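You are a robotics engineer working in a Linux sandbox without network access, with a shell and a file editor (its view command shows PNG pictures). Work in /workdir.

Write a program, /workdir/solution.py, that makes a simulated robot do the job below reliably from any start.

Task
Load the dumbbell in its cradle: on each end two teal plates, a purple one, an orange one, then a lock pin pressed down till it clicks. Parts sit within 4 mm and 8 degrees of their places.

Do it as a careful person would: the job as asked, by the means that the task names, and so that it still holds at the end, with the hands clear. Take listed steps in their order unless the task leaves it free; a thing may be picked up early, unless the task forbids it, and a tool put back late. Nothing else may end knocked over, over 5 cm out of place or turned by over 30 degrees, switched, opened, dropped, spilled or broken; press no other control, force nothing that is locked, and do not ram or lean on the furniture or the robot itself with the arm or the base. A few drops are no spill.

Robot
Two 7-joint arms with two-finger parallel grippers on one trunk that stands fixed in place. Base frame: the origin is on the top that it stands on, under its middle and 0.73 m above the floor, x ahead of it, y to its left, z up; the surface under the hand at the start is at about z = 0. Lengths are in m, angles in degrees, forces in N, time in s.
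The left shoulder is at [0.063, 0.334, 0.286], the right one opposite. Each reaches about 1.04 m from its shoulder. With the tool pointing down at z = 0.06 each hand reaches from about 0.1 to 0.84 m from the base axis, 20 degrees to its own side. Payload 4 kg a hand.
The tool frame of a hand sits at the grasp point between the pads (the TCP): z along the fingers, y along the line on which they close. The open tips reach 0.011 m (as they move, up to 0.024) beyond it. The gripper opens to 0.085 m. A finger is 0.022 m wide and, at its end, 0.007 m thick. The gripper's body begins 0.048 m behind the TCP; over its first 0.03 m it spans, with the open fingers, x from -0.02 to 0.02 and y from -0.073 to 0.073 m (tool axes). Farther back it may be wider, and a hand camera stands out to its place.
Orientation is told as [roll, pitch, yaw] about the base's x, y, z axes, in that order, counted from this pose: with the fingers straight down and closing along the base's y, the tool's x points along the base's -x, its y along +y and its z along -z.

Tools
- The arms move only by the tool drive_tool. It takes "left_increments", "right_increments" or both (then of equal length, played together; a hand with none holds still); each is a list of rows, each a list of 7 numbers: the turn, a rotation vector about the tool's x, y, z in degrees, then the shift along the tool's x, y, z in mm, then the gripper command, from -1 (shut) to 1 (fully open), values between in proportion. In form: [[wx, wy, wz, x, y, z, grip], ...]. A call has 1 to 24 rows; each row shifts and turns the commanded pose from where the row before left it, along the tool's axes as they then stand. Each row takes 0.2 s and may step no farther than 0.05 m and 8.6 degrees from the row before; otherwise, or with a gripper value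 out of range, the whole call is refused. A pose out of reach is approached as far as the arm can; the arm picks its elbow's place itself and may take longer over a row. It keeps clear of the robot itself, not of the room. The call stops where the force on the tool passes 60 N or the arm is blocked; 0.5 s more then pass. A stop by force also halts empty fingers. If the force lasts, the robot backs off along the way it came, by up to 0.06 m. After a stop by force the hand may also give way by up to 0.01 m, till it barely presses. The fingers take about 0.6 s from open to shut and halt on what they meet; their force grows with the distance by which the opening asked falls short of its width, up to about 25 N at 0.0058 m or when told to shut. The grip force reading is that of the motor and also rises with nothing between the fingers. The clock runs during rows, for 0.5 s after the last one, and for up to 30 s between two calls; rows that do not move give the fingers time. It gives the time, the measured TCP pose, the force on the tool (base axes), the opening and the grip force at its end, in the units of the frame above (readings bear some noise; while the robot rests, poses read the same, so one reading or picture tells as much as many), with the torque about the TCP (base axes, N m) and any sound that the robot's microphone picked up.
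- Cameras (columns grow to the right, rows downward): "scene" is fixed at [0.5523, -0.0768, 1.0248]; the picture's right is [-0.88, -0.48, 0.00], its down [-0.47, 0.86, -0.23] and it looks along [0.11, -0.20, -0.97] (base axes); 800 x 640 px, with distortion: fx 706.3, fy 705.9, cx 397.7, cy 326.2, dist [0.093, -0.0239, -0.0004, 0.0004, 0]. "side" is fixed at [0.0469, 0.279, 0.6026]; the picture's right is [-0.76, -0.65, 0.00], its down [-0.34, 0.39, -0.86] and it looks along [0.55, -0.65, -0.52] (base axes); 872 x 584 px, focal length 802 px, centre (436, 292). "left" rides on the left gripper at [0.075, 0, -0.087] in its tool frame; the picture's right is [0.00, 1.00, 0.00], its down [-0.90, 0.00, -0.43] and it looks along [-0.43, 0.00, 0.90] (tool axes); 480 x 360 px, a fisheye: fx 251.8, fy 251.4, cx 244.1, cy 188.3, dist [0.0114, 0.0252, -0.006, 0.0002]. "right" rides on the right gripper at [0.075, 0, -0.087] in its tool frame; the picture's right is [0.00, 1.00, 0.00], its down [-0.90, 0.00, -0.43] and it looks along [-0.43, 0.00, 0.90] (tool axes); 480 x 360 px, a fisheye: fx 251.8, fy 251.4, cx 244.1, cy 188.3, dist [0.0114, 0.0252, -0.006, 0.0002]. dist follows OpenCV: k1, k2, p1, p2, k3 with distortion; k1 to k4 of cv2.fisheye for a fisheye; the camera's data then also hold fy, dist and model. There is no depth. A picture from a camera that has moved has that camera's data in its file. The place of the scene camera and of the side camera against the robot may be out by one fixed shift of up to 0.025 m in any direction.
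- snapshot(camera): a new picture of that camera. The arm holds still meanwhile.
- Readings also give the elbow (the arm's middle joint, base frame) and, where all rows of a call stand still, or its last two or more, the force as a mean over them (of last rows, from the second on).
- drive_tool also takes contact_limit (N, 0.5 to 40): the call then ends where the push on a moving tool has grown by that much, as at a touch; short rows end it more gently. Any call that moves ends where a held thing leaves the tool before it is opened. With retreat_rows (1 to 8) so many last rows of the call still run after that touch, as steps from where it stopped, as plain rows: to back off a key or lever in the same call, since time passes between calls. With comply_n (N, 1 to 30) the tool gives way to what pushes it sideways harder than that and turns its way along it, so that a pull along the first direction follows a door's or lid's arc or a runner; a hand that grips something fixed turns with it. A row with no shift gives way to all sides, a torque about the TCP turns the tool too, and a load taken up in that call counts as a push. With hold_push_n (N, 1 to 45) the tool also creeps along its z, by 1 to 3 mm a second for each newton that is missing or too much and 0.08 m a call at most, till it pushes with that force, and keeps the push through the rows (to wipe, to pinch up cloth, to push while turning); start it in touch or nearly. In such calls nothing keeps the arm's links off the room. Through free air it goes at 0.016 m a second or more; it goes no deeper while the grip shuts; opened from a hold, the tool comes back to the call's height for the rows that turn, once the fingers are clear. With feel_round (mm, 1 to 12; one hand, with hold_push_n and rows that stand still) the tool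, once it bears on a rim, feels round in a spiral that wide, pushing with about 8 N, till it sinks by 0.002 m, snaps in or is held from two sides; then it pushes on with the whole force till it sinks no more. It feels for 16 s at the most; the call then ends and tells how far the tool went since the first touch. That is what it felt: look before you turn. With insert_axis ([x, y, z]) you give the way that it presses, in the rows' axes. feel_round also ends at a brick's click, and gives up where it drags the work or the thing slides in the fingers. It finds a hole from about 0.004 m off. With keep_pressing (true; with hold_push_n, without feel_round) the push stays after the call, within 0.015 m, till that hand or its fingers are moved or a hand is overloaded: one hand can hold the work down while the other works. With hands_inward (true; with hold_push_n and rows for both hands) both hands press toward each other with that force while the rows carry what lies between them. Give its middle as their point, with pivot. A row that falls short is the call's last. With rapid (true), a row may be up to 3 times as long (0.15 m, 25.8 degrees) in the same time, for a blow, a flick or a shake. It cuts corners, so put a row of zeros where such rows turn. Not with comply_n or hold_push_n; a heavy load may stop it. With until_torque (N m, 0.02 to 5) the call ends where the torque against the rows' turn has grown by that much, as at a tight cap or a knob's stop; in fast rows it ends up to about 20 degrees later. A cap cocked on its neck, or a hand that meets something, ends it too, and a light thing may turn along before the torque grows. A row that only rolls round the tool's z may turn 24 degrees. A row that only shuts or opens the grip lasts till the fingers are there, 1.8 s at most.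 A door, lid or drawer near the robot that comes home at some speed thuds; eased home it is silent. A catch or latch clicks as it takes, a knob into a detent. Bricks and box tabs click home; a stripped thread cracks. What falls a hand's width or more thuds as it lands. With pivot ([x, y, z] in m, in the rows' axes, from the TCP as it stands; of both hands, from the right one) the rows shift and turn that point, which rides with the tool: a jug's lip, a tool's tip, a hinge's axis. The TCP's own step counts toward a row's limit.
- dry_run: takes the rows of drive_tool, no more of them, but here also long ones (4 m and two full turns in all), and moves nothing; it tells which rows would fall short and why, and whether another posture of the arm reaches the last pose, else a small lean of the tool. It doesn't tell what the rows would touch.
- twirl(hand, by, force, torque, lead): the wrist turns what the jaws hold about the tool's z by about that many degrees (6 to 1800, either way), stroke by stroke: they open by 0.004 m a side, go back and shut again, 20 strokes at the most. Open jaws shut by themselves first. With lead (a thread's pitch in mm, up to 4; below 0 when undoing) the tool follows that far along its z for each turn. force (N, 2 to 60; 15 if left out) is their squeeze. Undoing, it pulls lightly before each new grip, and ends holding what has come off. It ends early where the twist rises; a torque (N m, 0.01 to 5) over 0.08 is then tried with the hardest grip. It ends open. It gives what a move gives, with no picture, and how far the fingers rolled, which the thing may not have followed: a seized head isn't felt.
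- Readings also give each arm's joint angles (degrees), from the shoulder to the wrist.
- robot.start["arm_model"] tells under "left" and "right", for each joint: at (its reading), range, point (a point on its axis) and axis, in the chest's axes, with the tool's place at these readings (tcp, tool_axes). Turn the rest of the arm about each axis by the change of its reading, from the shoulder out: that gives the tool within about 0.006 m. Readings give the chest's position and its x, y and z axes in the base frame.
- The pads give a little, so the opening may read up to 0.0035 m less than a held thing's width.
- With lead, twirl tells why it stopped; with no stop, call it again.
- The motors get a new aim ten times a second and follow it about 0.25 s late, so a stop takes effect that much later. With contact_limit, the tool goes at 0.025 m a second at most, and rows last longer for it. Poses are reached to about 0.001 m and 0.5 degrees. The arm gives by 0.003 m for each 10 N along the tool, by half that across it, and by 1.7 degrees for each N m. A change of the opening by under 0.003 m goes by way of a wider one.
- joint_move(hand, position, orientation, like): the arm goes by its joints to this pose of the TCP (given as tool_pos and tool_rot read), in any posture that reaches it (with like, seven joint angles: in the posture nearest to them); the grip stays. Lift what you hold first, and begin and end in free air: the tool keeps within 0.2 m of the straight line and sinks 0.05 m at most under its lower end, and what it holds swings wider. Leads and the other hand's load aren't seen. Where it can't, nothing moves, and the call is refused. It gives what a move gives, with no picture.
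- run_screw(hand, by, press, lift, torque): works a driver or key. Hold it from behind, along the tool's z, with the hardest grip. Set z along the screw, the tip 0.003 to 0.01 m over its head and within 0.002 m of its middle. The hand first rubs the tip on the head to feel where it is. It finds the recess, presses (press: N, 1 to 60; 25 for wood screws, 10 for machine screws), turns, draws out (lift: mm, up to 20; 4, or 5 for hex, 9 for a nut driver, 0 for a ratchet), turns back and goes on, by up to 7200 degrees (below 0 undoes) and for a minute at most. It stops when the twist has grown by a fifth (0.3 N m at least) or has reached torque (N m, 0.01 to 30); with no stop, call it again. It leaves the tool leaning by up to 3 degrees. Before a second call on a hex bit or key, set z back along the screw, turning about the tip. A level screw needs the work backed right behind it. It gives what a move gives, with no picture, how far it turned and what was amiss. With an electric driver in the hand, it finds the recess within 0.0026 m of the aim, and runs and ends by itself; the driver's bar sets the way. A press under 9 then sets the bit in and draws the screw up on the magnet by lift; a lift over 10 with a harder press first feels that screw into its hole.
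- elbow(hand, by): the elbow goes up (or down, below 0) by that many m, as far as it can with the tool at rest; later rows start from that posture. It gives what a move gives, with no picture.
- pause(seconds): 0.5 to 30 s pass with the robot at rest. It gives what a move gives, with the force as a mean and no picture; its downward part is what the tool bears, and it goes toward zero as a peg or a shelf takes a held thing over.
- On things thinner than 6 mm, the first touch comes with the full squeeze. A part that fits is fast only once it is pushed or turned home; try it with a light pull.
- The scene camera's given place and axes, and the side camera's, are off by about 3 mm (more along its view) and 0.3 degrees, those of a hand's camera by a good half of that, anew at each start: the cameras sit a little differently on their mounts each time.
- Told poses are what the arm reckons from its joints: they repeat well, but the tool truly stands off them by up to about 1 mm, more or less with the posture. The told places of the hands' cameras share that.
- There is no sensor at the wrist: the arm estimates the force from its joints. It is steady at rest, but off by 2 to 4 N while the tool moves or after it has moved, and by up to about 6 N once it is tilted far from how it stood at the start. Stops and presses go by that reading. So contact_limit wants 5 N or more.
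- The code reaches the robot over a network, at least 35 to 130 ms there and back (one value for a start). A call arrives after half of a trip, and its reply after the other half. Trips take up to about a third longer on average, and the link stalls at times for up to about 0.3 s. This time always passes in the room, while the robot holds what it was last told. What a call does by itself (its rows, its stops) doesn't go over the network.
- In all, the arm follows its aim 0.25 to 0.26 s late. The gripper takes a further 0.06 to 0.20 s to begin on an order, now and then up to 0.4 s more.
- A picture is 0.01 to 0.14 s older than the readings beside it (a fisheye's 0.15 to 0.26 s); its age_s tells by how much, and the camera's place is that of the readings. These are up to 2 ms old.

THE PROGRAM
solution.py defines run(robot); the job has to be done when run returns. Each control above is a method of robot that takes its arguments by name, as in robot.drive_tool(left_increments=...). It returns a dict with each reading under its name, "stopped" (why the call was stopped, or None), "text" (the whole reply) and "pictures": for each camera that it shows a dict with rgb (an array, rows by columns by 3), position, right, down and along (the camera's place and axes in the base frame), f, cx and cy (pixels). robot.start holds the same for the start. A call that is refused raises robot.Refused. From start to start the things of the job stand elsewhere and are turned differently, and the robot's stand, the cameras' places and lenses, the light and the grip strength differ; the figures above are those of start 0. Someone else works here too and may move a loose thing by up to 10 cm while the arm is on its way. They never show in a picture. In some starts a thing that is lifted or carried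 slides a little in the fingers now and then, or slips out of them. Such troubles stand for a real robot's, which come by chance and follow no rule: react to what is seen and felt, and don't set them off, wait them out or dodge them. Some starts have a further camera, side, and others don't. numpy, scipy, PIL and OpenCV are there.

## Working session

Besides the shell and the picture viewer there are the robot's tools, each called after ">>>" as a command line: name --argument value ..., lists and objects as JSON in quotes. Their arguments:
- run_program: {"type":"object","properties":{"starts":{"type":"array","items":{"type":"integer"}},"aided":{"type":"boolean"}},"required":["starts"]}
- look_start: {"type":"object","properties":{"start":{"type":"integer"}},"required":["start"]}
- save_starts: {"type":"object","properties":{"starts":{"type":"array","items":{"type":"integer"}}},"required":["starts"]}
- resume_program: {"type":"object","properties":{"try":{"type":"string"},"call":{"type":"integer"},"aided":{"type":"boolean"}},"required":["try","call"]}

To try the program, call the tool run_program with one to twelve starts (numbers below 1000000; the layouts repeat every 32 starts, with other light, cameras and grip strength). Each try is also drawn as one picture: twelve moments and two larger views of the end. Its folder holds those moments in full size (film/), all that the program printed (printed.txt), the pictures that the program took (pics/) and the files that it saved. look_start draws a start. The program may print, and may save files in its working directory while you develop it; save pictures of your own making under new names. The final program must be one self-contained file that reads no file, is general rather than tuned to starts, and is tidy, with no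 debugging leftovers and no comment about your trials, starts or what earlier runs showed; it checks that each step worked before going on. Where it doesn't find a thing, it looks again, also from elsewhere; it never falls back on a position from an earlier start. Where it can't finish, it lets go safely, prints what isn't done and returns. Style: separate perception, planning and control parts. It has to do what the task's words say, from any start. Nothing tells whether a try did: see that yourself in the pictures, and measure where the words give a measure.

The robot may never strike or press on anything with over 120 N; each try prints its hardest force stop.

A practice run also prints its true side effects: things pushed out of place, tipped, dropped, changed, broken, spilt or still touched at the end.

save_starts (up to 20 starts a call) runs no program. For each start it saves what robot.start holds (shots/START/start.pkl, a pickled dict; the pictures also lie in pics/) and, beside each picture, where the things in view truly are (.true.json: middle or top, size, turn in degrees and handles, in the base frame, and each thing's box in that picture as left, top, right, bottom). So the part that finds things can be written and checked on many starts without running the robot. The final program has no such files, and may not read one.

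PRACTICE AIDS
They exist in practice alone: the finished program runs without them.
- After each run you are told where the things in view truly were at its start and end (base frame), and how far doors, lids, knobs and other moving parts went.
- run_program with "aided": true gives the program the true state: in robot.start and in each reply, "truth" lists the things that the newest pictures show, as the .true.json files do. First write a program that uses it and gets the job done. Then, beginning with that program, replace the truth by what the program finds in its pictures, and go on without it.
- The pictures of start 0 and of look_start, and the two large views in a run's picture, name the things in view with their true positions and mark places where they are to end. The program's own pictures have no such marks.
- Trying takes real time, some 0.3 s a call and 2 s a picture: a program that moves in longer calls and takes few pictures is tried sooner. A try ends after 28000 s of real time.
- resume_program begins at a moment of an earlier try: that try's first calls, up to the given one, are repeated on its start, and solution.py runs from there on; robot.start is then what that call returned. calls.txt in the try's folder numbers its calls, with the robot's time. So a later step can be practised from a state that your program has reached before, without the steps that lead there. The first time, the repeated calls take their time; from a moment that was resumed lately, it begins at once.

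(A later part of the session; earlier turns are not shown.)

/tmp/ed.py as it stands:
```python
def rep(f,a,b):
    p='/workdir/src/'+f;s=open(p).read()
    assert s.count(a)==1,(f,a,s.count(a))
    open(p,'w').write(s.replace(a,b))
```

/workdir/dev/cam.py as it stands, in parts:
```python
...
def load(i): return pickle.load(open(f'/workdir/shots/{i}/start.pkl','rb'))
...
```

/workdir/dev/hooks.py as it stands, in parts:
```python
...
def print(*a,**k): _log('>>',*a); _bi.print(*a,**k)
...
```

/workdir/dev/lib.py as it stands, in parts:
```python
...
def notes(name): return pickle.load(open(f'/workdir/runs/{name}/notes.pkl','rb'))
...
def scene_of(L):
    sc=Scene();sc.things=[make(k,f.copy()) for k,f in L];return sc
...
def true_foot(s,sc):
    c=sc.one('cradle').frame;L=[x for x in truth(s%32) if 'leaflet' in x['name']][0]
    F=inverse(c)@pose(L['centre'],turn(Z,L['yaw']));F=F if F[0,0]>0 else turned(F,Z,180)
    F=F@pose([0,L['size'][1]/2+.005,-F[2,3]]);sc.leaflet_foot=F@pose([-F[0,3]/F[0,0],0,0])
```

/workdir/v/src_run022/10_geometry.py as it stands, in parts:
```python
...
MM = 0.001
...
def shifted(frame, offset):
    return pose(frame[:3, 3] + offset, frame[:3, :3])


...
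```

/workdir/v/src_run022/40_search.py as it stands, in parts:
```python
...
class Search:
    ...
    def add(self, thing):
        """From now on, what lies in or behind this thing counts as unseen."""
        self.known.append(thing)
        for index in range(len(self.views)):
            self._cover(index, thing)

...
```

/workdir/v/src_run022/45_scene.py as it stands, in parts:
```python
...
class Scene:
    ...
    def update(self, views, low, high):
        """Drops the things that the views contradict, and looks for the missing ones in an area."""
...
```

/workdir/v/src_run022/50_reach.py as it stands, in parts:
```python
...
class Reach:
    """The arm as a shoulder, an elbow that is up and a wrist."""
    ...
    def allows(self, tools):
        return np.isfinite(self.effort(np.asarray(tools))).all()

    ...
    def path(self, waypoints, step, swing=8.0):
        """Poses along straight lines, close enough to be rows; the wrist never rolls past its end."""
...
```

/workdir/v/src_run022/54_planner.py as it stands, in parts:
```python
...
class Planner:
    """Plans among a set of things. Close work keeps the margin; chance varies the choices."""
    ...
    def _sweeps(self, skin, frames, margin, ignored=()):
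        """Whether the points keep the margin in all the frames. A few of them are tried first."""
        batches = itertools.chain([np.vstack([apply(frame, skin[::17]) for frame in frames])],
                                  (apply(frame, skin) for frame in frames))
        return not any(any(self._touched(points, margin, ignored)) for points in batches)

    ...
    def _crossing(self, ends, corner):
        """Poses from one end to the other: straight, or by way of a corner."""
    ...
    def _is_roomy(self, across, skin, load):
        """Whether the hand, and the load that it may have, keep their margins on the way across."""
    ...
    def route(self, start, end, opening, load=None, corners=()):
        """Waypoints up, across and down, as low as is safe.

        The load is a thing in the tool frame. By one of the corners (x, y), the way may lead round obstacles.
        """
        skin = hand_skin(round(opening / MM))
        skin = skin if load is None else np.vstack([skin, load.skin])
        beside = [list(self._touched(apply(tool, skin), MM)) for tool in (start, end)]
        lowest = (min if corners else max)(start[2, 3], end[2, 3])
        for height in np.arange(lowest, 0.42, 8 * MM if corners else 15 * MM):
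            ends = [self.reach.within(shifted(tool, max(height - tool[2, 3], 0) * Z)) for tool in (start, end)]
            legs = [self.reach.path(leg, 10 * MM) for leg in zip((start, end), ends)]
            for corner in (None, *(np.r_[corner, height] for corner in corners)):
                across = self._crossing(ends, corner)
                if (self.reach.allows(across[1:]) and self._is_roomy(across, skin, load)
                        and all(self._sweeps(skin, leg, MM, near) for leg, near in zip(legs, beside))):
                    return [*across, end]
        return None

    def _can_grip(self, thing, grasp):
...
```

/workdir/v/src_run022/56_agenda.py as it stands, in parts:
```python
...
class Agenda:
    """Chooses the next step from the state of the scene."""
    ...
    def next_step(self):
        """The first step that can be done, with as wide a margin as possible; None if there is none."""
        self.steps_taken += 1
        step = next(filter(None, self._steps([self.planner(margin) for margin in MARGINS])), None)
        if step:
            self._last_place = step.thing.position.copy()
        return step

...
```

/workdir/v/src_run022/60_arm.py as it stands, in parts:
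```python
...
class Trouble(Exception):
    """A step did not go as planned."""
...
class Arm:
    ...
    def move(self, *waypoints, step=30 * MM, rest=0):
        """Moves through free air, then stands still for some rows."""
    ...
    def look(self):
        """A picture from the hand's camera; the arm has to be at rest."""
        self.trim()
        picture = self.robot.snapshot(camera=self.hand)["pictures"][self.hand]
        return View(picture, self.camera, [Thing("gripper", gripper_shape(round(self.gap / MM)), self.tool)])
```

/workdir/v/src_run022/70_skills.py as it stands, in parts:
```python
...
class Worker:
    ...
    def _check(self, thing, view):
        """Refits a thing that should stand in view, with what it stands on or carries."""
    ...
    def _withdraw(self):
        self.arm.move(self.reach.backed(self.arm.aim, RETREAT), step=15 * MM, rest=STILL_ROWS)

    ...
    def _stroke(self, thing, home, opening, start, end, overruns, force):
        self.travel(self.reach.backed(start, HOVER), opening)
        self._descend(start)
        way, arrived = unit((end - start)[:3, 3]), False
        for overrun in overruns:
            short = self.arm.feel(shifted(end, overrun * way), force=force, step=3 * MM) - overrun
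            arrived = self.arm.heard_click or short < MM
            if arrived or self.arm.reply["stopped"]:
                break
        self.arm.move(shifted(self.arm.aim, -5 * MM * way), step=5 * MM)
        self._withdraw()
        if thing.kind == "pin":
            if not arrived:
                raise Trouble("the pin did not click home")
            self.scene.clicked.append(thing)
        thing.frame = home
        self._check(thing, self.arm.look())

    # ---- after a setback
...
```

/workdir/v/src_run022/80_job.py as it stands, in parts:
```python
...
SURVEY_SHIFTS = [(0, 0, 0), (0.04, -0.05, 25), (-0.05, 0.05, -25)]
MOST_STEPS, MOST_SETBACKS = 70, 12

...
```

```bash
cd /workdir; export OMP_NUM_THREADS=1 OPENBLAS_NUM_THREADS=1; python3 - <<'E'
exec(open('/workdir/dev/ed.py').read())
rep('70_skills.py','''        self.arm.move(shifted(self.arm.aim, -5 * MM * way), step=5 * MM)
        self._withdraw()
        if thing.kind == "pin":
            if not arrived:
                raise Trouble("the pin did not click home")
            self.scene.clicked.append(thing)
        thing.frame = home
        self._check(thing, self.arm.look())
''','''        self.arm.move(shifted(end, -(short + 3 * MM) * way), step=5 * MM)
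        self._withdraw()
        if thing.kind == "pin" and not arrived:
            raise Trouble("the pin did not click home")
        thing.frame = home
        if thing.kind == "pin":
            self.scene.clicked.append(thing)
        else:
            self._check(thing, self.arm.look())
''')
rep('80_job.py','MOST_STEPS, MOST_SETBACKS = 70, 12','MOST_STEPS, MOST_SETBACKS = 80, 20')
E
sed -i '/^MOST_SETBACKS=16/d' dev/trace.py; cat dev/t_stuck.py; cat > dev/t_prof.py <<'E'
# t_prof.py RUN stepindex : replans the step and counts the work per transfer call
exec(open('/workdir/dev/lib.py').read())
import time
N=[n for n in notes(sys.argv[1]) if n[0]=='step'];n=N[int(sys.argv[2])]
sc=scene_of(n[2]);st=pickle.load(open('/workdir/shots/0/start.pkl','rb'));R=Reach(st,'right');true_foot(int(sys.argv[1].split('start')[1]),sc)
ag=Agenda(R,sc);ag.setbacks=1;ag.setbacks_in_a_row=1
cnt={'p':0,'c':0}
for nm,k in (('placement','p'),('carry','c')):
    def w(f,k=k):
        def g(*a,**kw): cnt[k]+=1;return f(*a,**kw)
        return g
    setattr(Planner,nm,w(getattr(Planner,nm)))
t0=Planner.transfer
def tr(self,thing,berth,held=None):
    cnt.update(p=0,c=0);t=time.time();r=t0(self,thing,berth,held)
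    if time.time()-t>1: print('%.0fs'%(time.time()-t),thing.kind,(thing.position*1e3).round(),berth.host.kind,len(berth.seats),self.margin,cnt,bool(r),flush=True)
    return r
Planner.transfer=tr
t=time.time();s=ag.next_step();print(type(s).__name__,time.time()-t)
E
grep -n STEP runs/022_start139/log.txt | head -5 | cut -c1-100; timeout 400 python3 dev/t_prof.py 022_start139 2
```

```text
# t_stuck.py RUN : the scene after the last survey; which loose things can be gripped; next step
exec(open('/workdir/dev/lib.py').read())
import time
def stuck(run):
    N=notes(run);n=[n for n in N if n[0]=='survey'][-1];sc=scene_of(n[2]);s=int(run.split('start')[1])
    D=Dumbbell(sc);sc.clicked=[D.pin(e) for e in ENDS if D.pin(e) and D.pin_rise(e)<.002]
    return sc,Agenda(Reach(load(s%32),'right'),sc)
if __name__=='__main__':
    sc,ag=stuck(sys.argv[1]);D=Dumbbell(sc);c=sc.one('cradle')
    for t in sc.things:
        if t not in D.parts():
            txt=''
            if t.kind in ('pin',*PLATE_RADIUS) and not sc.rack_of(t):
                for m in MARGINS:
                    P=ag.planner(m);G=P.grasps(t);txt+=' %d/%d'%(sum(P.can_grip(t,g) for g in G),len(G))
            print(t.kind,(t.position*1e3).round(),'rel',((t.position-c.position)*1e3).round(),t.axis.round(2),txt)
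    if len(sys.argv)>2:
        t0=time.time();st=ag.next_step();print(st and (type(st).__name__,st[0].kind,st[2].berth.host.kind if isinstance(st,Transfer) else ''),time.time()-t0)
40:STEP Transfer pin [721.9, -427.0, 34.0] -> rack y240 l3|y216 l0 short 8 cost 0.0 cpu 23
65:STEP Transfer bar [574.1, -353.8, 32.7] -> cradle y178 l0|y180 l1 short 0 cost 0.0 cpu 25
96:STEP Transfer teal [417.1, -266.6, 55.0] -> bar y261 l0|y270 l0 short 19 cost 0.0 cpu 26
151:STEP Haul teal [460.2, -421.6, 12.8]  cpu 539
201:STEP Transfer teal [432.7, -426.1, 5.7] -> bench y60 l45|y234 l47 short 0 cost 13.0 cpu 548
Transfer 0.2959904670715332
```

```bash
cd /workdir; export OMP_NUM_THREADS=1 OPENBLAS_NUM_THREADS=1; timeout 200 python3 dev/t_prof.py 022_start139 3
```

```text
14s teal [ 460. -422.   13.] bench 288 0.0025 {'p': 67, 'c': 26} False
15s teal [ 460. -422.   13.] bench 288 0.0025 {'p': 67, 'c': 28} False
16s teal [ 460. -422.   13.] bench 288 0.0025 {'p': 73, 'c': 29} False
14s teal [ 460. -422.   13.] bench 288 0.0025 {'p': 67, 'c': 26} False
15s teal [ 460. -422.   13.] bench 288 0.0025 {'p': 67, 'c': 29} False
14s teal [ 460. -422.   13.] bench 288 0.0025 {'p': 73, 'c': 29} False
13s teal [ 460. -422.   13.] bench 288 0.0025 {'p': 67, 'c': 26} False
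14s teal [ 460. -422.   13.] bench 288 0.0025 {'p': 67, 'c': 28} False
15s teal [ 460. -422.   13.] bench 288 0.0025 {'p': 73, 'c': 29} False
13s teal [ 460. -422.   13.] bench 288 0.0025 {'p': 67, 'c': 26} False
15s teal [ 460. -422.   13.] bench 288 0.0025 {'p': 67, 'c': 29} False
14s teal [ 460. -422.   13.] bench 288 0.0025 {'p': 73, 'c': 29} False
```

```bash
cd /workdir; export OMP_NUM_THREADS=1 OPENBLAS_NUM_THREADS=1; python3 - <<'E'
exec(open('/workdir/dev/ed.py').read())
rep('54_planner.py','''            legs = [self.reach.path(leg, 10 * MM) for leg in zip((start, end), ends)]
            for corner in (None, *(np.r_[corner, height] for corner in corners)):
                across = self._crossing(ends, corner)
                if (self.reach.allows(across[1:]) and self._is_roomy(across, skin, load)
                        and all(self._sweeps(skin, leg, MM, near) for leg, near in zip(legs, beside))):
                    return [*across, end]
        return None
''','''            legs = [self.reach.path(leg, 10 * MM) for leg in zip((start, end), ends)]
            for corner in (None, *(np.r_[corner, height] for corner in corners)):
                across = self._crossing(ends, corner)
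                if self.reach.allows(across[1:]) and self._is_roomy(across, skin, load):
                    clear = all(self._sweeps(skin, leg, MM, near) for leg, near in zip(legs, beside))
                    return [*across, end] if clear else None
        return None
''')
E
timeout 400 python3 dev/t_prof.py 022_start139 3 | tail -4; cat dev/t_plan.py | head -40
```

```text
2s teal [ 460. -422.   13.] bench 288 0.0025 {'p': 67, 'c': 26} False
2s teal [ 460. -422.   13.] bench 288 0.0025 {'p': 67, 'c': 28} False
3s teal [ 460. -422.   13.] bench 288 0.0025 {'p': 73, 'c': 29} False
Poke 191.20914268493652
exec(open('/workdir/dev/lib.py').read())
import time
R=pickle.load(open('/workdir/v/truth_scenes.pkl','rb'))
def desc(r,t): 
    l,y=r._lean_and_yaw(t);return 'y%.0f l%.0f s%.0f'%(y,lean_of(t),np.linalg.norm(r.span(t))*1e3)
def one(a):
    s,sign=a
    sc=Scene();sc.things=[make(k,f) for k,f in R[s][0]];true_foot(s,sc)
    if not sc.of('rest'): sc.things.append(make('rest',pose([.54,-.285,0])))
    bar=sc.one('bar');t=R[s][1][0]
    if t>20: bar.frame=turned(bar.frame,bar.axis,sign*t)
    reach=Reach(load(s),'right');ag=Agenda(reach,sc);out=[];T0=time.time();here=pose([.4,-.3,.25],downward(180))
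    for n in range(45):
        t0=time.time();st=None
        for m in MARGINS:
            st=next(filter(None,ag._options(ag.planner(m))),None)
            if st: break
        dt=time.time()-t0
        if st is None: break
        flag=(' M%.1f'%(m*1e3) if m<.002 else '')+(' [%.0fs]'%dt if dt>2.5 else '')
        P=ag.planner()
        if isinstance(st,Transfer):
            p=st.placement;a=st.thing.frame@st.grasp.stance;f=p.berth.frame(p.seat,p.short)
            if not P.route(here,reach.backed(a,HOVER),st.grasp.opening): flag+=' NOROUTE'
            txt='%s>%s(%s|%s sh%.0f c%.1f)'%(st.thing.kind,p.berth.host.kind,desc(reach,a),desc(reach,f@st.grasp.hold),p.short*1e3,st.grasp.cost)
            here=reach.backed(f@st.grasp.hold,RETREAT)
            st.thing.frame=f
            if st.thing.kind=='pin' and p.berth.host.kind!='bench': st.thing.frame=p.berth.frame(p.seat,.005*(p.berth.host.kind=='bar'))
            if st.thing.kind=='bar' and Dumbbell(sc).seated: st.thing.frame=shifted(sc.one('cradle').frame,SEAT_HEIGHT*Z)
            if st.thing.kind in PLATE_RADIUS and not VERB and not flag: txt=st.thing.kind[0]+'%.0f'%(lean_of(a)/10)
            elif not VERB and not flag and max(lean_of(a),lean_of(f@st.grasp.hold))<5 and st.grasp.cost<1: txt='%s>%s'%(st.thing.kind,p.berth.host.kind)
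        elif isinstance(st,Haul):
            d=st.goal[:3,3]-st.thing.position;txt='HAUL%s'%(d[:2]*1e3).round();a=st.thing.frame@st.grasp.stance
            if not P.route(here,reach.backed(a,HOVER),st.grasp.opening): flag+=' NOROUTE'
            if not ag.rack_homes: ag.rack_homes.append(st.thing.frame)
            for x in [*sc.riders(st.thing),st.thing]: x.frame=shifted(x.frame,d)
            here=reach.backed(shifted(a,d),RETREAT)
        else:
            if not P.route(here,reach.backed(st.start,HOVER),st.opening): flag+=' NOROUTE'
            D=Dumbbell(sc);here=reach.backed(st.end,HOVER);txt='.' if not flag else '.(%s)'%desc(reach,st.start)
```

```bash
cd /workdir; export OMP_NUM_THREADS=1 OPENBLAS_NUM_THREADS=1; tail -12 dev/t_plan.py; (timeout 900 python3 dev/t_plan.py > /tmp/plan.txt 2>&1 &) ; awk 'length>120{print FILENAME":"FNR": "length}' src/*.py; python3 - <<'E'
import ast,re,glob
src=''.join(open(f).read()+'\n' for f in sorted(glob.glob('/workdir/src/*.py')))
T=ast.parse(src);names=set()
for n in ast.walk(T):
    if isinstance(n,(ast.FunctionDef,ast.ClassDef)): names.add(n.name)
for n in T.body:
    if isinstance(n,ast.Assign):
        for t in n.targets:
            for x in ast.walk(t):
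                if isinstance(x,ast.Name): names.add(x.id)
    if isinstance(n,(ast.Import,ast.ImportFrom)):
        for a in n.names: names.add(a.asname or a.name)
for n in ast.walk(T):
    if isinstance(n,ast.Attribute) and isinstance(n.ctx,ast.Store): names.add(n.attr)
print([n for n in sorted(names) if len(re.findall(r'\b'+re.escape(n)+r'\b',src))<2])
# unused locals / args
for f in ast.walk(T):
    if isinstance(f,ast.FunctionDef):
        st={x.id for x in ast.walk(f) if isinstance(x,ast.Name) and isinstance(x.ctx,ast.Store)}|{a.arg for a in f.args.args}
        ld={x.id for x in ast.walk(f) if isinstance(x,ast.Name) and isinstance(x.ctx,ast.Load)}
        u=st-ld-{'_','self'}
        if u: print(f.name,u)
E
cat src/00_head.py src/10_geometry.py; sed -n 75,115p src/20_shapes.py
```

```text
                if st.thing in D.plates(e): st.thing.frame=shifted(st.thing.frame,-e*D.looseness(e)*D.bar.axis)
                if st.thing is D.pin(e): st.thing.frame=shifted(st.thing.frame,-D.pin_rise(e)*Z);sc.clicked.append(st.thing)
        out.append(txt+flag)
    print(s,sign,'t%.0f'%(time.time()-T0),'UNDONE %s'%ag.undone()[:2] if ag.undone() else 'ok',' '.join(out),flush=True)
VERB='-v' in sys.argv
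S=[int(x) for x in sys.argv[1:] if x!='-v'] or range(32)
from multiprocessing import Pool
J=[(s,g) for s in S for g in ((1,-1) if R[s][1][0]>20 else (1,))]
if len(J)==1:
    import cProfile,pstats;cProfile.run("one(J[0])","/tmp/prof");pstats.Stats("/tmp/prof").sort_stats("cumtime").print_stats(22)
else:
    with Pool(2) as P: P.map(one,J,1)
src/54_planner.py:193: 121
src/54_planner.py:197: 121
src/56_agenda.py:166: 121
src/70_skills.py:111: 123
['on_level']
"""Loads the adjustable dumbbell: the bar into its cradle, four plates on each end, two lock pins."""

import contextlib
import dataclasses
import functools
import itertools
from collections import namedtuple

import cv2
import numpy as np
from scipy import linalg, ndimage
from scipy.spatial import ConvexHull
from scipy.spatial.transform import Rotation
# ======================================================================================
# Geometry: poses are 4 x 4 matrices, shapes are lists of convex solids
# ======================================================================================

MM = 0.001
X, Y, Z = np.eye(3)


def unit(v):
    v = np.asarray(v, float)
    return v / (np.linalg.norm(v, axis=-1, keepdims=True) + 1e-12)


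def turn(axis, degrees):
    return Rotation.from_rotvec(unit(axis) * np.radians(degrees)).as_matrix()


def pose(position=(0, 0, 0), axes=None):
    result = np.eye(4)
    result[:3, 3] = position
    if axes is not None:
        result[:3, :3] = axes
    return result


def inverse(frame):
    return pose(-frame[:3, :3].T @ frame[:3, 3], frame[:3, :3].T)


def apply(frame, points):
    return np.asarray(points, float) @ frame[:3, :3].T + frame[:3, 3]


def shifted(frame, offset):
    return pose(frame[:3, 3] + offset, frame[:3, :3])


def turned(frame, axis, degrees, pivot=None):
    """The frame after a turn about an axis through the pivot (its own origin if none)."""
    pivot = frame[:3, 3] if pivot is None else np.asarray(pivot)
    rotation = turn(axis, degrees)
    return pose(pivot + rotation @ (frame[:3, 3] - pivot), rotation @ frame[:3, :3])


def twist_pose(twist):
    """A pose from a shift (m) and a rotation vector (rad)."""
    return pose(twist[:3], Rotation.from_rotvec(twist[3:]).as_matrix())


def pose_twist(frame):
    return np.r_[frame[:3, 3], Rotation.from_matrix(frame[:3, :3]).as_rotvec()]


def separation(a, b):
    """Distance (m) and angle (degrees) between two poses."""
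    twist = pose_twist(inverse(a) @ b)
    return np.linalg.norm(twist[:3]), np.degrees(np.linalg.norm(twist[3:]))


def angle_between(a, b):
    return np.degrees(np.arccos(np.clip((unit(a) * unit(b)).sum(-1), -1, 1)))


def axes_from(z, y):
    """Right-handed axes with this z, and y as near as can be to the given one."""
    z = unit(z)
    y = unit(y - (y @ z) * z)
    return np.column_stack([np.cross(y, z), y, z])


def axes_along(x):
    """Right-handed axes with this x, and z as near to upright as can be."""
    x = unit(x)
    y = unit(np.cross(Z if abs(x[2]) < 0.99 else Y, x))
    return np.column_stack([x, y, np.cross(x, y)])


def heading(degrees):
    return turn(Z, degrees)[:, 0]


def bearing(direction):
    return np.degrees(np.arctan2(direction[1], direction[0]))


def wrapped(degrees, period=360.0):
    return (degrees + period / 2) % period - period / 2


class Solid:
    """A convex body of one material."""

    def __init__(self, corners, material=None):
        self.corners = np.asarray(corners, float)
        self.material = material
        hull = ConvexHull(self.corners)
        planes, face = np.unique(hull.equations.round(7), axis=0, return_inverse=True)
        face = face.ravel()
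        self.normals, self.offsets = planes[:, :3], -planes[:, 3]
        own, slot = np.indices(hull.neighbors.shape).reshape(2, -1)
        other = hull.neighbors[own, slot]
        keep = (own < other) & (face[own] != face[other])
        own, slot, other = own[keep], slot[keep], other[keep]
        self.edge_faces = np.column_stack([face[own], face[other]])
        self.edge_from = self.corners[hull.simplices[own, (slot + 1) % 3]]
        self.edge_to = self.corners[hull.simplices[own, (slot + 2) % 3]]
        self.triangles = self.corners[hull.simplices]
        self.centre = self.corners.mean(0)
        self.radius = np.linalg.norm(self.corners - self.centre, axis=1).max()

    def distance(self, points):
        """A lower bound of the distance to each point; negative inside."""
        return (points @ self.normals.T - self.offsets).max(-1)

    def entry(self, origin, rays):
        """How far each unit ray runs till it meets the solid; infinite where it misses."""
        result = np.full(len(rays), np.inf)
        towards = self.centre - origin
        near = towards @ towards - (rays @ towards) ** 2 < self.radius ** 2
        if near.any():
            slope = rays[near] @ self.normals.T
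            slope[np.abs(slope) < 1e-12] = 1e-12
            reach = (self.offsets - self.normals @ origin) / slope
            enter = np.where(slope < 0, reach, -np.inf).max(1)
            leave = np.where(slope > 0, reach, np.inf).min(1)
            result[near] = np.where((enter < leave) & (enter > 0), enter, np.inf)
        return result

    def _along_edges(self, chosen, spacing):
        start, step = self.edge_from[chosen], self.edge_to[chosen] - self.edge_from[chosen]
        length = np.linalg.norm(step, axis=1)
        ends = np.cumsum(length)
        places = np.arange(spacing / 2, ends[-1] if len(ends) else 0, spacing)
        index = np.searchsorted(ends, places)
        share = 1 - (ends[index] - places) / length[index]
        return start[index] + share[:, None] * step[index], unit(step[index])

    def outline(self, eye, spacing):
        """Points of the outline as seen from the eye, and the outward direction at each."""
        facing = self.normals @ eye > self.offsets
        points, tangents = self._along_edges(np.not_equal(*facing[self.edge_faces.T]), spacing)
        outward = unit(np.cross(tangents, points - eye))
        return points, outward * np.sign(((points - self.centre) * outward).sum(1))[:, None]

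    def skin(self, spacing):
        """Points that cover the surface."""
        points = [self.corners, self._along_edges(slice(None), spacing)[0]]
        for a, b, c in self.triangles:
            count = int(max(np.linalg.norm(b - a), np.linalg.norm(c - a)) / spacing) + 1
            u, v = np.mgrid[1:count, 1:count].reshape(2, -1, 1) / count
            points.append((a + u * (b - a) + v * (c - a))[(u + v < 1)[:, 0]])
        points = np.vstack(points)
        _, first = np.unique(np.floor(points / spacing), axis=0, return_index=True)
        return points[first]


def box(xs, ys, zs, material=None):
    """A box from its ranges in mm."""
    return Solid(np.array(list(itertools.product(xs, ys, zs))) * MM, material)


def prism(xs, section, material=None):
    """A convex (y, z) section drawn out along x; in mm."""
    return Solid(np.array([(x, y, z) for x in xs for y, z in section]) * MM, material)


def lathe(profile, material=None, sides=40):
    """A convex (x, radius) profile turned about the x axis; in mm."""
    angles = np.arange(sides) * 2 * np.pi / sides
    return Solid(np.array([(x, r * np.cos(a), r * np.sin(a))
                           for x, r in profile for a in angles]) * MM, material)


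class Spot:
    """The round mouth of a hole in a solid's surface; in mm."""

    def __init__(self, centre, normal, radius, material):
        self.centre, self.normal = np.array(centre, float) * MM, unit(normal)
        self.radius, self.material = radius * MM, material

    def outline(self, eye, spacing):
        if unit(eye - self.centre) @ self.normal < 0.45:
            return np.empty((0, 3)), np.empty((0, 3))
        count = max(12, int(2 * np.pi * self.radius / spacing))
        angles = np.arange(count) * 2 * np.pi / count
        _, u, v = axes_along(self.normal).T
        outward = np.outer(np.cos(angles), u) + np.outer(np.sin(angles), v)
        points = self.centre + self.radius * outward
        across = unit(np.cross(np.cross(self.normal, outward), points - eye))
        return points, across * np.sign((across * outward).sum(1))[:, None]


class Shape:
    """Solids and the spots on them, in a frame of their own. A bore of some radius may run along x."""

    def __init__(self, solids, spots=(), spacing=4 * MM, bore=-np.inf):
        self.solids, self.spots, self.spacing, self.bore = solids, spots, spacing, bore
        corners = np.vstack([solid.corners for solid in solids])
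        self.low, self.high = corners.min(0), corners.max(0)

    def skin(self):
        return np.vstack([solid.skin(self.spacing) for solid in self.solids])


class Thing:
    """A shape at a pose in the base frame."""

    def __init__(self, kind, shape, frame):
        self.kind, self.shape, self.frame = kind, shape, frame

    @property
    def position(self):
        return self.frame[:3, 3]

    @property
    def axis(self):
        return self.frame[:3, 0]

    def at(self, frame):
        return Thing(self.kind, self.shape, frame)

    @property
    def skin(self):
        return apply(self.frame, self.shape.skin)

    @property
    def bounds(self):
        """The lowest and the highest corner of a box round it, along the base's axes."""
        middle = apply(self.frame, (self.shape.low + self.shape.high) / 2)
        half = np.abs(self.frame[:3, :3]) @ (self.shape.high - self.shape.low) / 2
        return middle - half, middle + half

    def distances(self, points, enough):
        """The distances (negative inside) of those points that may be nearer than `enough`."""
        local = apply(inverse(self.frame), points)
        local = local[((local > self.shape.low - enough) & (local < self.shape.high + enough)).all(1)]
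        if not len(local):
            return np.empty(0)
        nearest = np.min([solid.distance(local) for solid in self.shape.solids], axis=0)
        return np.maximum(nearest, self.shape.bore - np.hypot(local[:, 1], local[:, 2]))

    def clearance(self, points, enough):
        return self.distances(points, enough).min(initial=enough)

    def cast(self, eye, rays):
        """For each ray, how far it runs to this thing and the material that it meets."""
        origin, local = apply(inverse(self.frame), eye), rays @ self.frame[:3, :3]
        depths = np.array([solid.entry(origin, local) for solid in self.shape.solids])
        materials = np.array([solid.material or "" for solid in self.shape.solids])
        return depths.min(0), materials[depths.argmin(0)]
        solids.append(box(mirrored((99, 121), side), (-11.5, 11.5), (0, 4), "black"))
        solids += notched_post(mirrored((34, 48), side), 30, 12, SEAT_HEIGHT / MM, 62, "black")
    return Shape(solids)


def rest_shape():
    solids = [box((-55, 55), (-30, 30), (3, 10), "wood")]
    for side in (-1, 1):
        solids += notched_post(mirrored((34, 48), side), 29, 10, 32, 37, "wood")
    return Shape(solids)


def rack_shape():
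    """x points to the block that holds a pin."""
    solids = [box((-110, 110), (-30, 30), (3, 10), "wood"), box((78, 102), (-12, 12), (10, 38), "wood")]
    for slot in RACK_SLOTS:
        solids += [box((slot + side * 6.5, slot + side * 11), (-27, 27), (10, 19), "wood") for side in (-1, 1)]
    return Shape(solids, [Spot(RACK_HOLE / MM, Z, 3.2, "hole")])


SHAPES = {"bar": bar_shape(), "pin": pin_shape(), "cradle": cradle_shape(), "rest": rest_shape(),
          "rack": rack_shape(), **{colour: plate_shape(colour) for colour in PLATE_RADIUS}}
BENCH = Thing("bench", Shape([box((-2000, 2000), (-2000, 2000), (-400, 0))]), pose())


@functools.lru_cache(maxsize=None)
def backdrop_shape(cut_mm):
    """The room behind a line on the bench, in which the leaflet leans back. Its toe may be cut off."""
    top, back = max(270 * BACKDROP_SLOPE, cut_mm), cut_mm + 360
    return Shape([prism((-350, 350), [(-cut_mm, 0), (-cut_mm, min(cut_mm / BACKDROP_SLOPE, 270)),
                                      (-top, 270), (-back, 270), (-back, 0)])])


def make(kind, frame):
    return Thing(kind, SHAPES[kind], frame)


def name_of(thing):
    return f"{thing.kind} plate" if thing.kind in PLATE_RADIUS else thing.kind
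```

```bash
cd /workdir; cat /tmp/plan.txt | tail -50; wc -l src/*.py; ps aux | grep t_plan | head
```

```text
1 1 t3 ok bar>cradle t1 . t0 . t3 . t1 . p3 . p0 . o4 . o0 . pin>bar pin>bar . .
2 1 t2 ok bar>cradle t0 . t0 . t2 . t1 . p1 . p0 . o3 . o1 . pin>bar pin>bar . .
0 1 t6 ok pin>bench pin>bench(y162 l0 s567|y180 l0 s684 sh0 c3.0) bar>cradle t0 . t0 . t2 . HAUL[-20.   1.] t2 . p1 . p0 . o3 . o2 . pin>rack(y225 l40 s434|y296 l50 s686 sh12 c0.0) pin>bar pin>rack(y270 l30 s716|y272 l60 s556 sh14 c0.0) pin>bar . . HAUL[20. -1.]
3 1 t6 ok bar>cradle(y184 l0 s500|y180 l11 s500 sh0 c2.5) bar>cradle(y180 l45 s500|y180 l45 s571 sh4 c0.0) bar>cradle t1 . t0 . t3 . HAUL[-30.  -4.] [3s] t1 . p2 . p0 . o4 . o0 . pin>bar pin>bar . . HAUL[30.  4.]
3 -1 t5 ok bar>cradle(y184 l0 s500|y180 l11 s521 sh0 c2.5) bar>cradle(y180 l45 s571|y180 l45 s500 sh0 c0.0) t1 . t0 . t3 . HAUL[-30.  -4.] [3s] t1 . p2 . p0 . o4 . o0 . pin>bar pin>bar . . HAUL[30.  4.]
4 1 t2 ok bar>cradle(y265 l15 s559|y180 l15 s533 sh0 c2.5) t0 . t0 . t2 . t2 . p2 . p0 . o3 . o2 . pin>bar pin>bar . .
5 1 t2 ok pin>rack bar>cradle t1 . t0 . t3 . t1 . p2 . p0 . o4 . o1 . pin>bar pin>bar . .
6 1 t2 ok bar>cradle t1 . t0 . t3 . t1 . p1 . p0 . o4 . o0 . pin>bar pin>rack(y87 l40 s673|y270 l50 s454 sh12 c0.0) pin>bar . .
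7 1 t4 ok bar>cradle t0 . t0 . t4 . HAUL[-30.   0.] t1 . p2 . p0 . o5 . o1 . pin>bar pin>bar . . HAUL[30. -0.]
8 1 t5 ok pin>rack bar>cradle t0 . t0 . t0 . HAUL[-46.  20.] t2 . p0 . p0 . o0 . o2 . pin>bar pin>bar(y255 l7 s577|y180 l7 s668 sh0 c0.0) . . HAUL[ 46. -20.]
9 1 t3 ok bar>cradle t0 . t0 . t3 . t1 . p2 . p0 . o3 . o0 . pin>bar(y255 l7 s681|y180 l7 s377 sh0 c0.0) pin>bench(y70 l0 s354|y180 l15 s397 sh0 c6.0) pin>rack(y90 l40 s385|y284 l50 s637 sh12 c0.0) pin>bar . .
    13 src/00_head.py
   251 src/10_geometry.py
   154 src/20_shapes.py
   273 src/30_pictures.py
   170 src/40_search.py
   345 src/45_scene.py
    89 src/47_dumbbell.py
    93 src/50_reach.py
   228 src/52_grasps.py
   266 src/54_planner.py
   230 src/56_agenda.py
   118 src/60_arm.py
   214 src/70_skills.py
   118 src/80_job.py
  2562 total
agent    12012  0.0  0.0   7696  3244 ?        S    00:42   0:00 timeout 900 python3 dev/t_plan.py
agent    12042  0.0  0.0   4320  2640 ?        S    00:43   0:00 grep t_plan
```

```bash
cd /workdir; cat dev/build.py
```

```text
import glob,sys
parts=[open(f).read().strip('\n') for f in sorted(glob.glob('/workdir/src/*.py'))]
s='\n\n\n'.join(parts)+'\n'
for f in sys.argv[1:]:
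    if f!='--dev': s+='\n'+open(f).read()
if '--dev' in sys.argv: s+=open('/workdir/dev/hooks.py').read()
open('/workdir/solution.py','w').write(s)
compile(s,'solution.py','exec');print(len(s.split('\n')),'lines')
```

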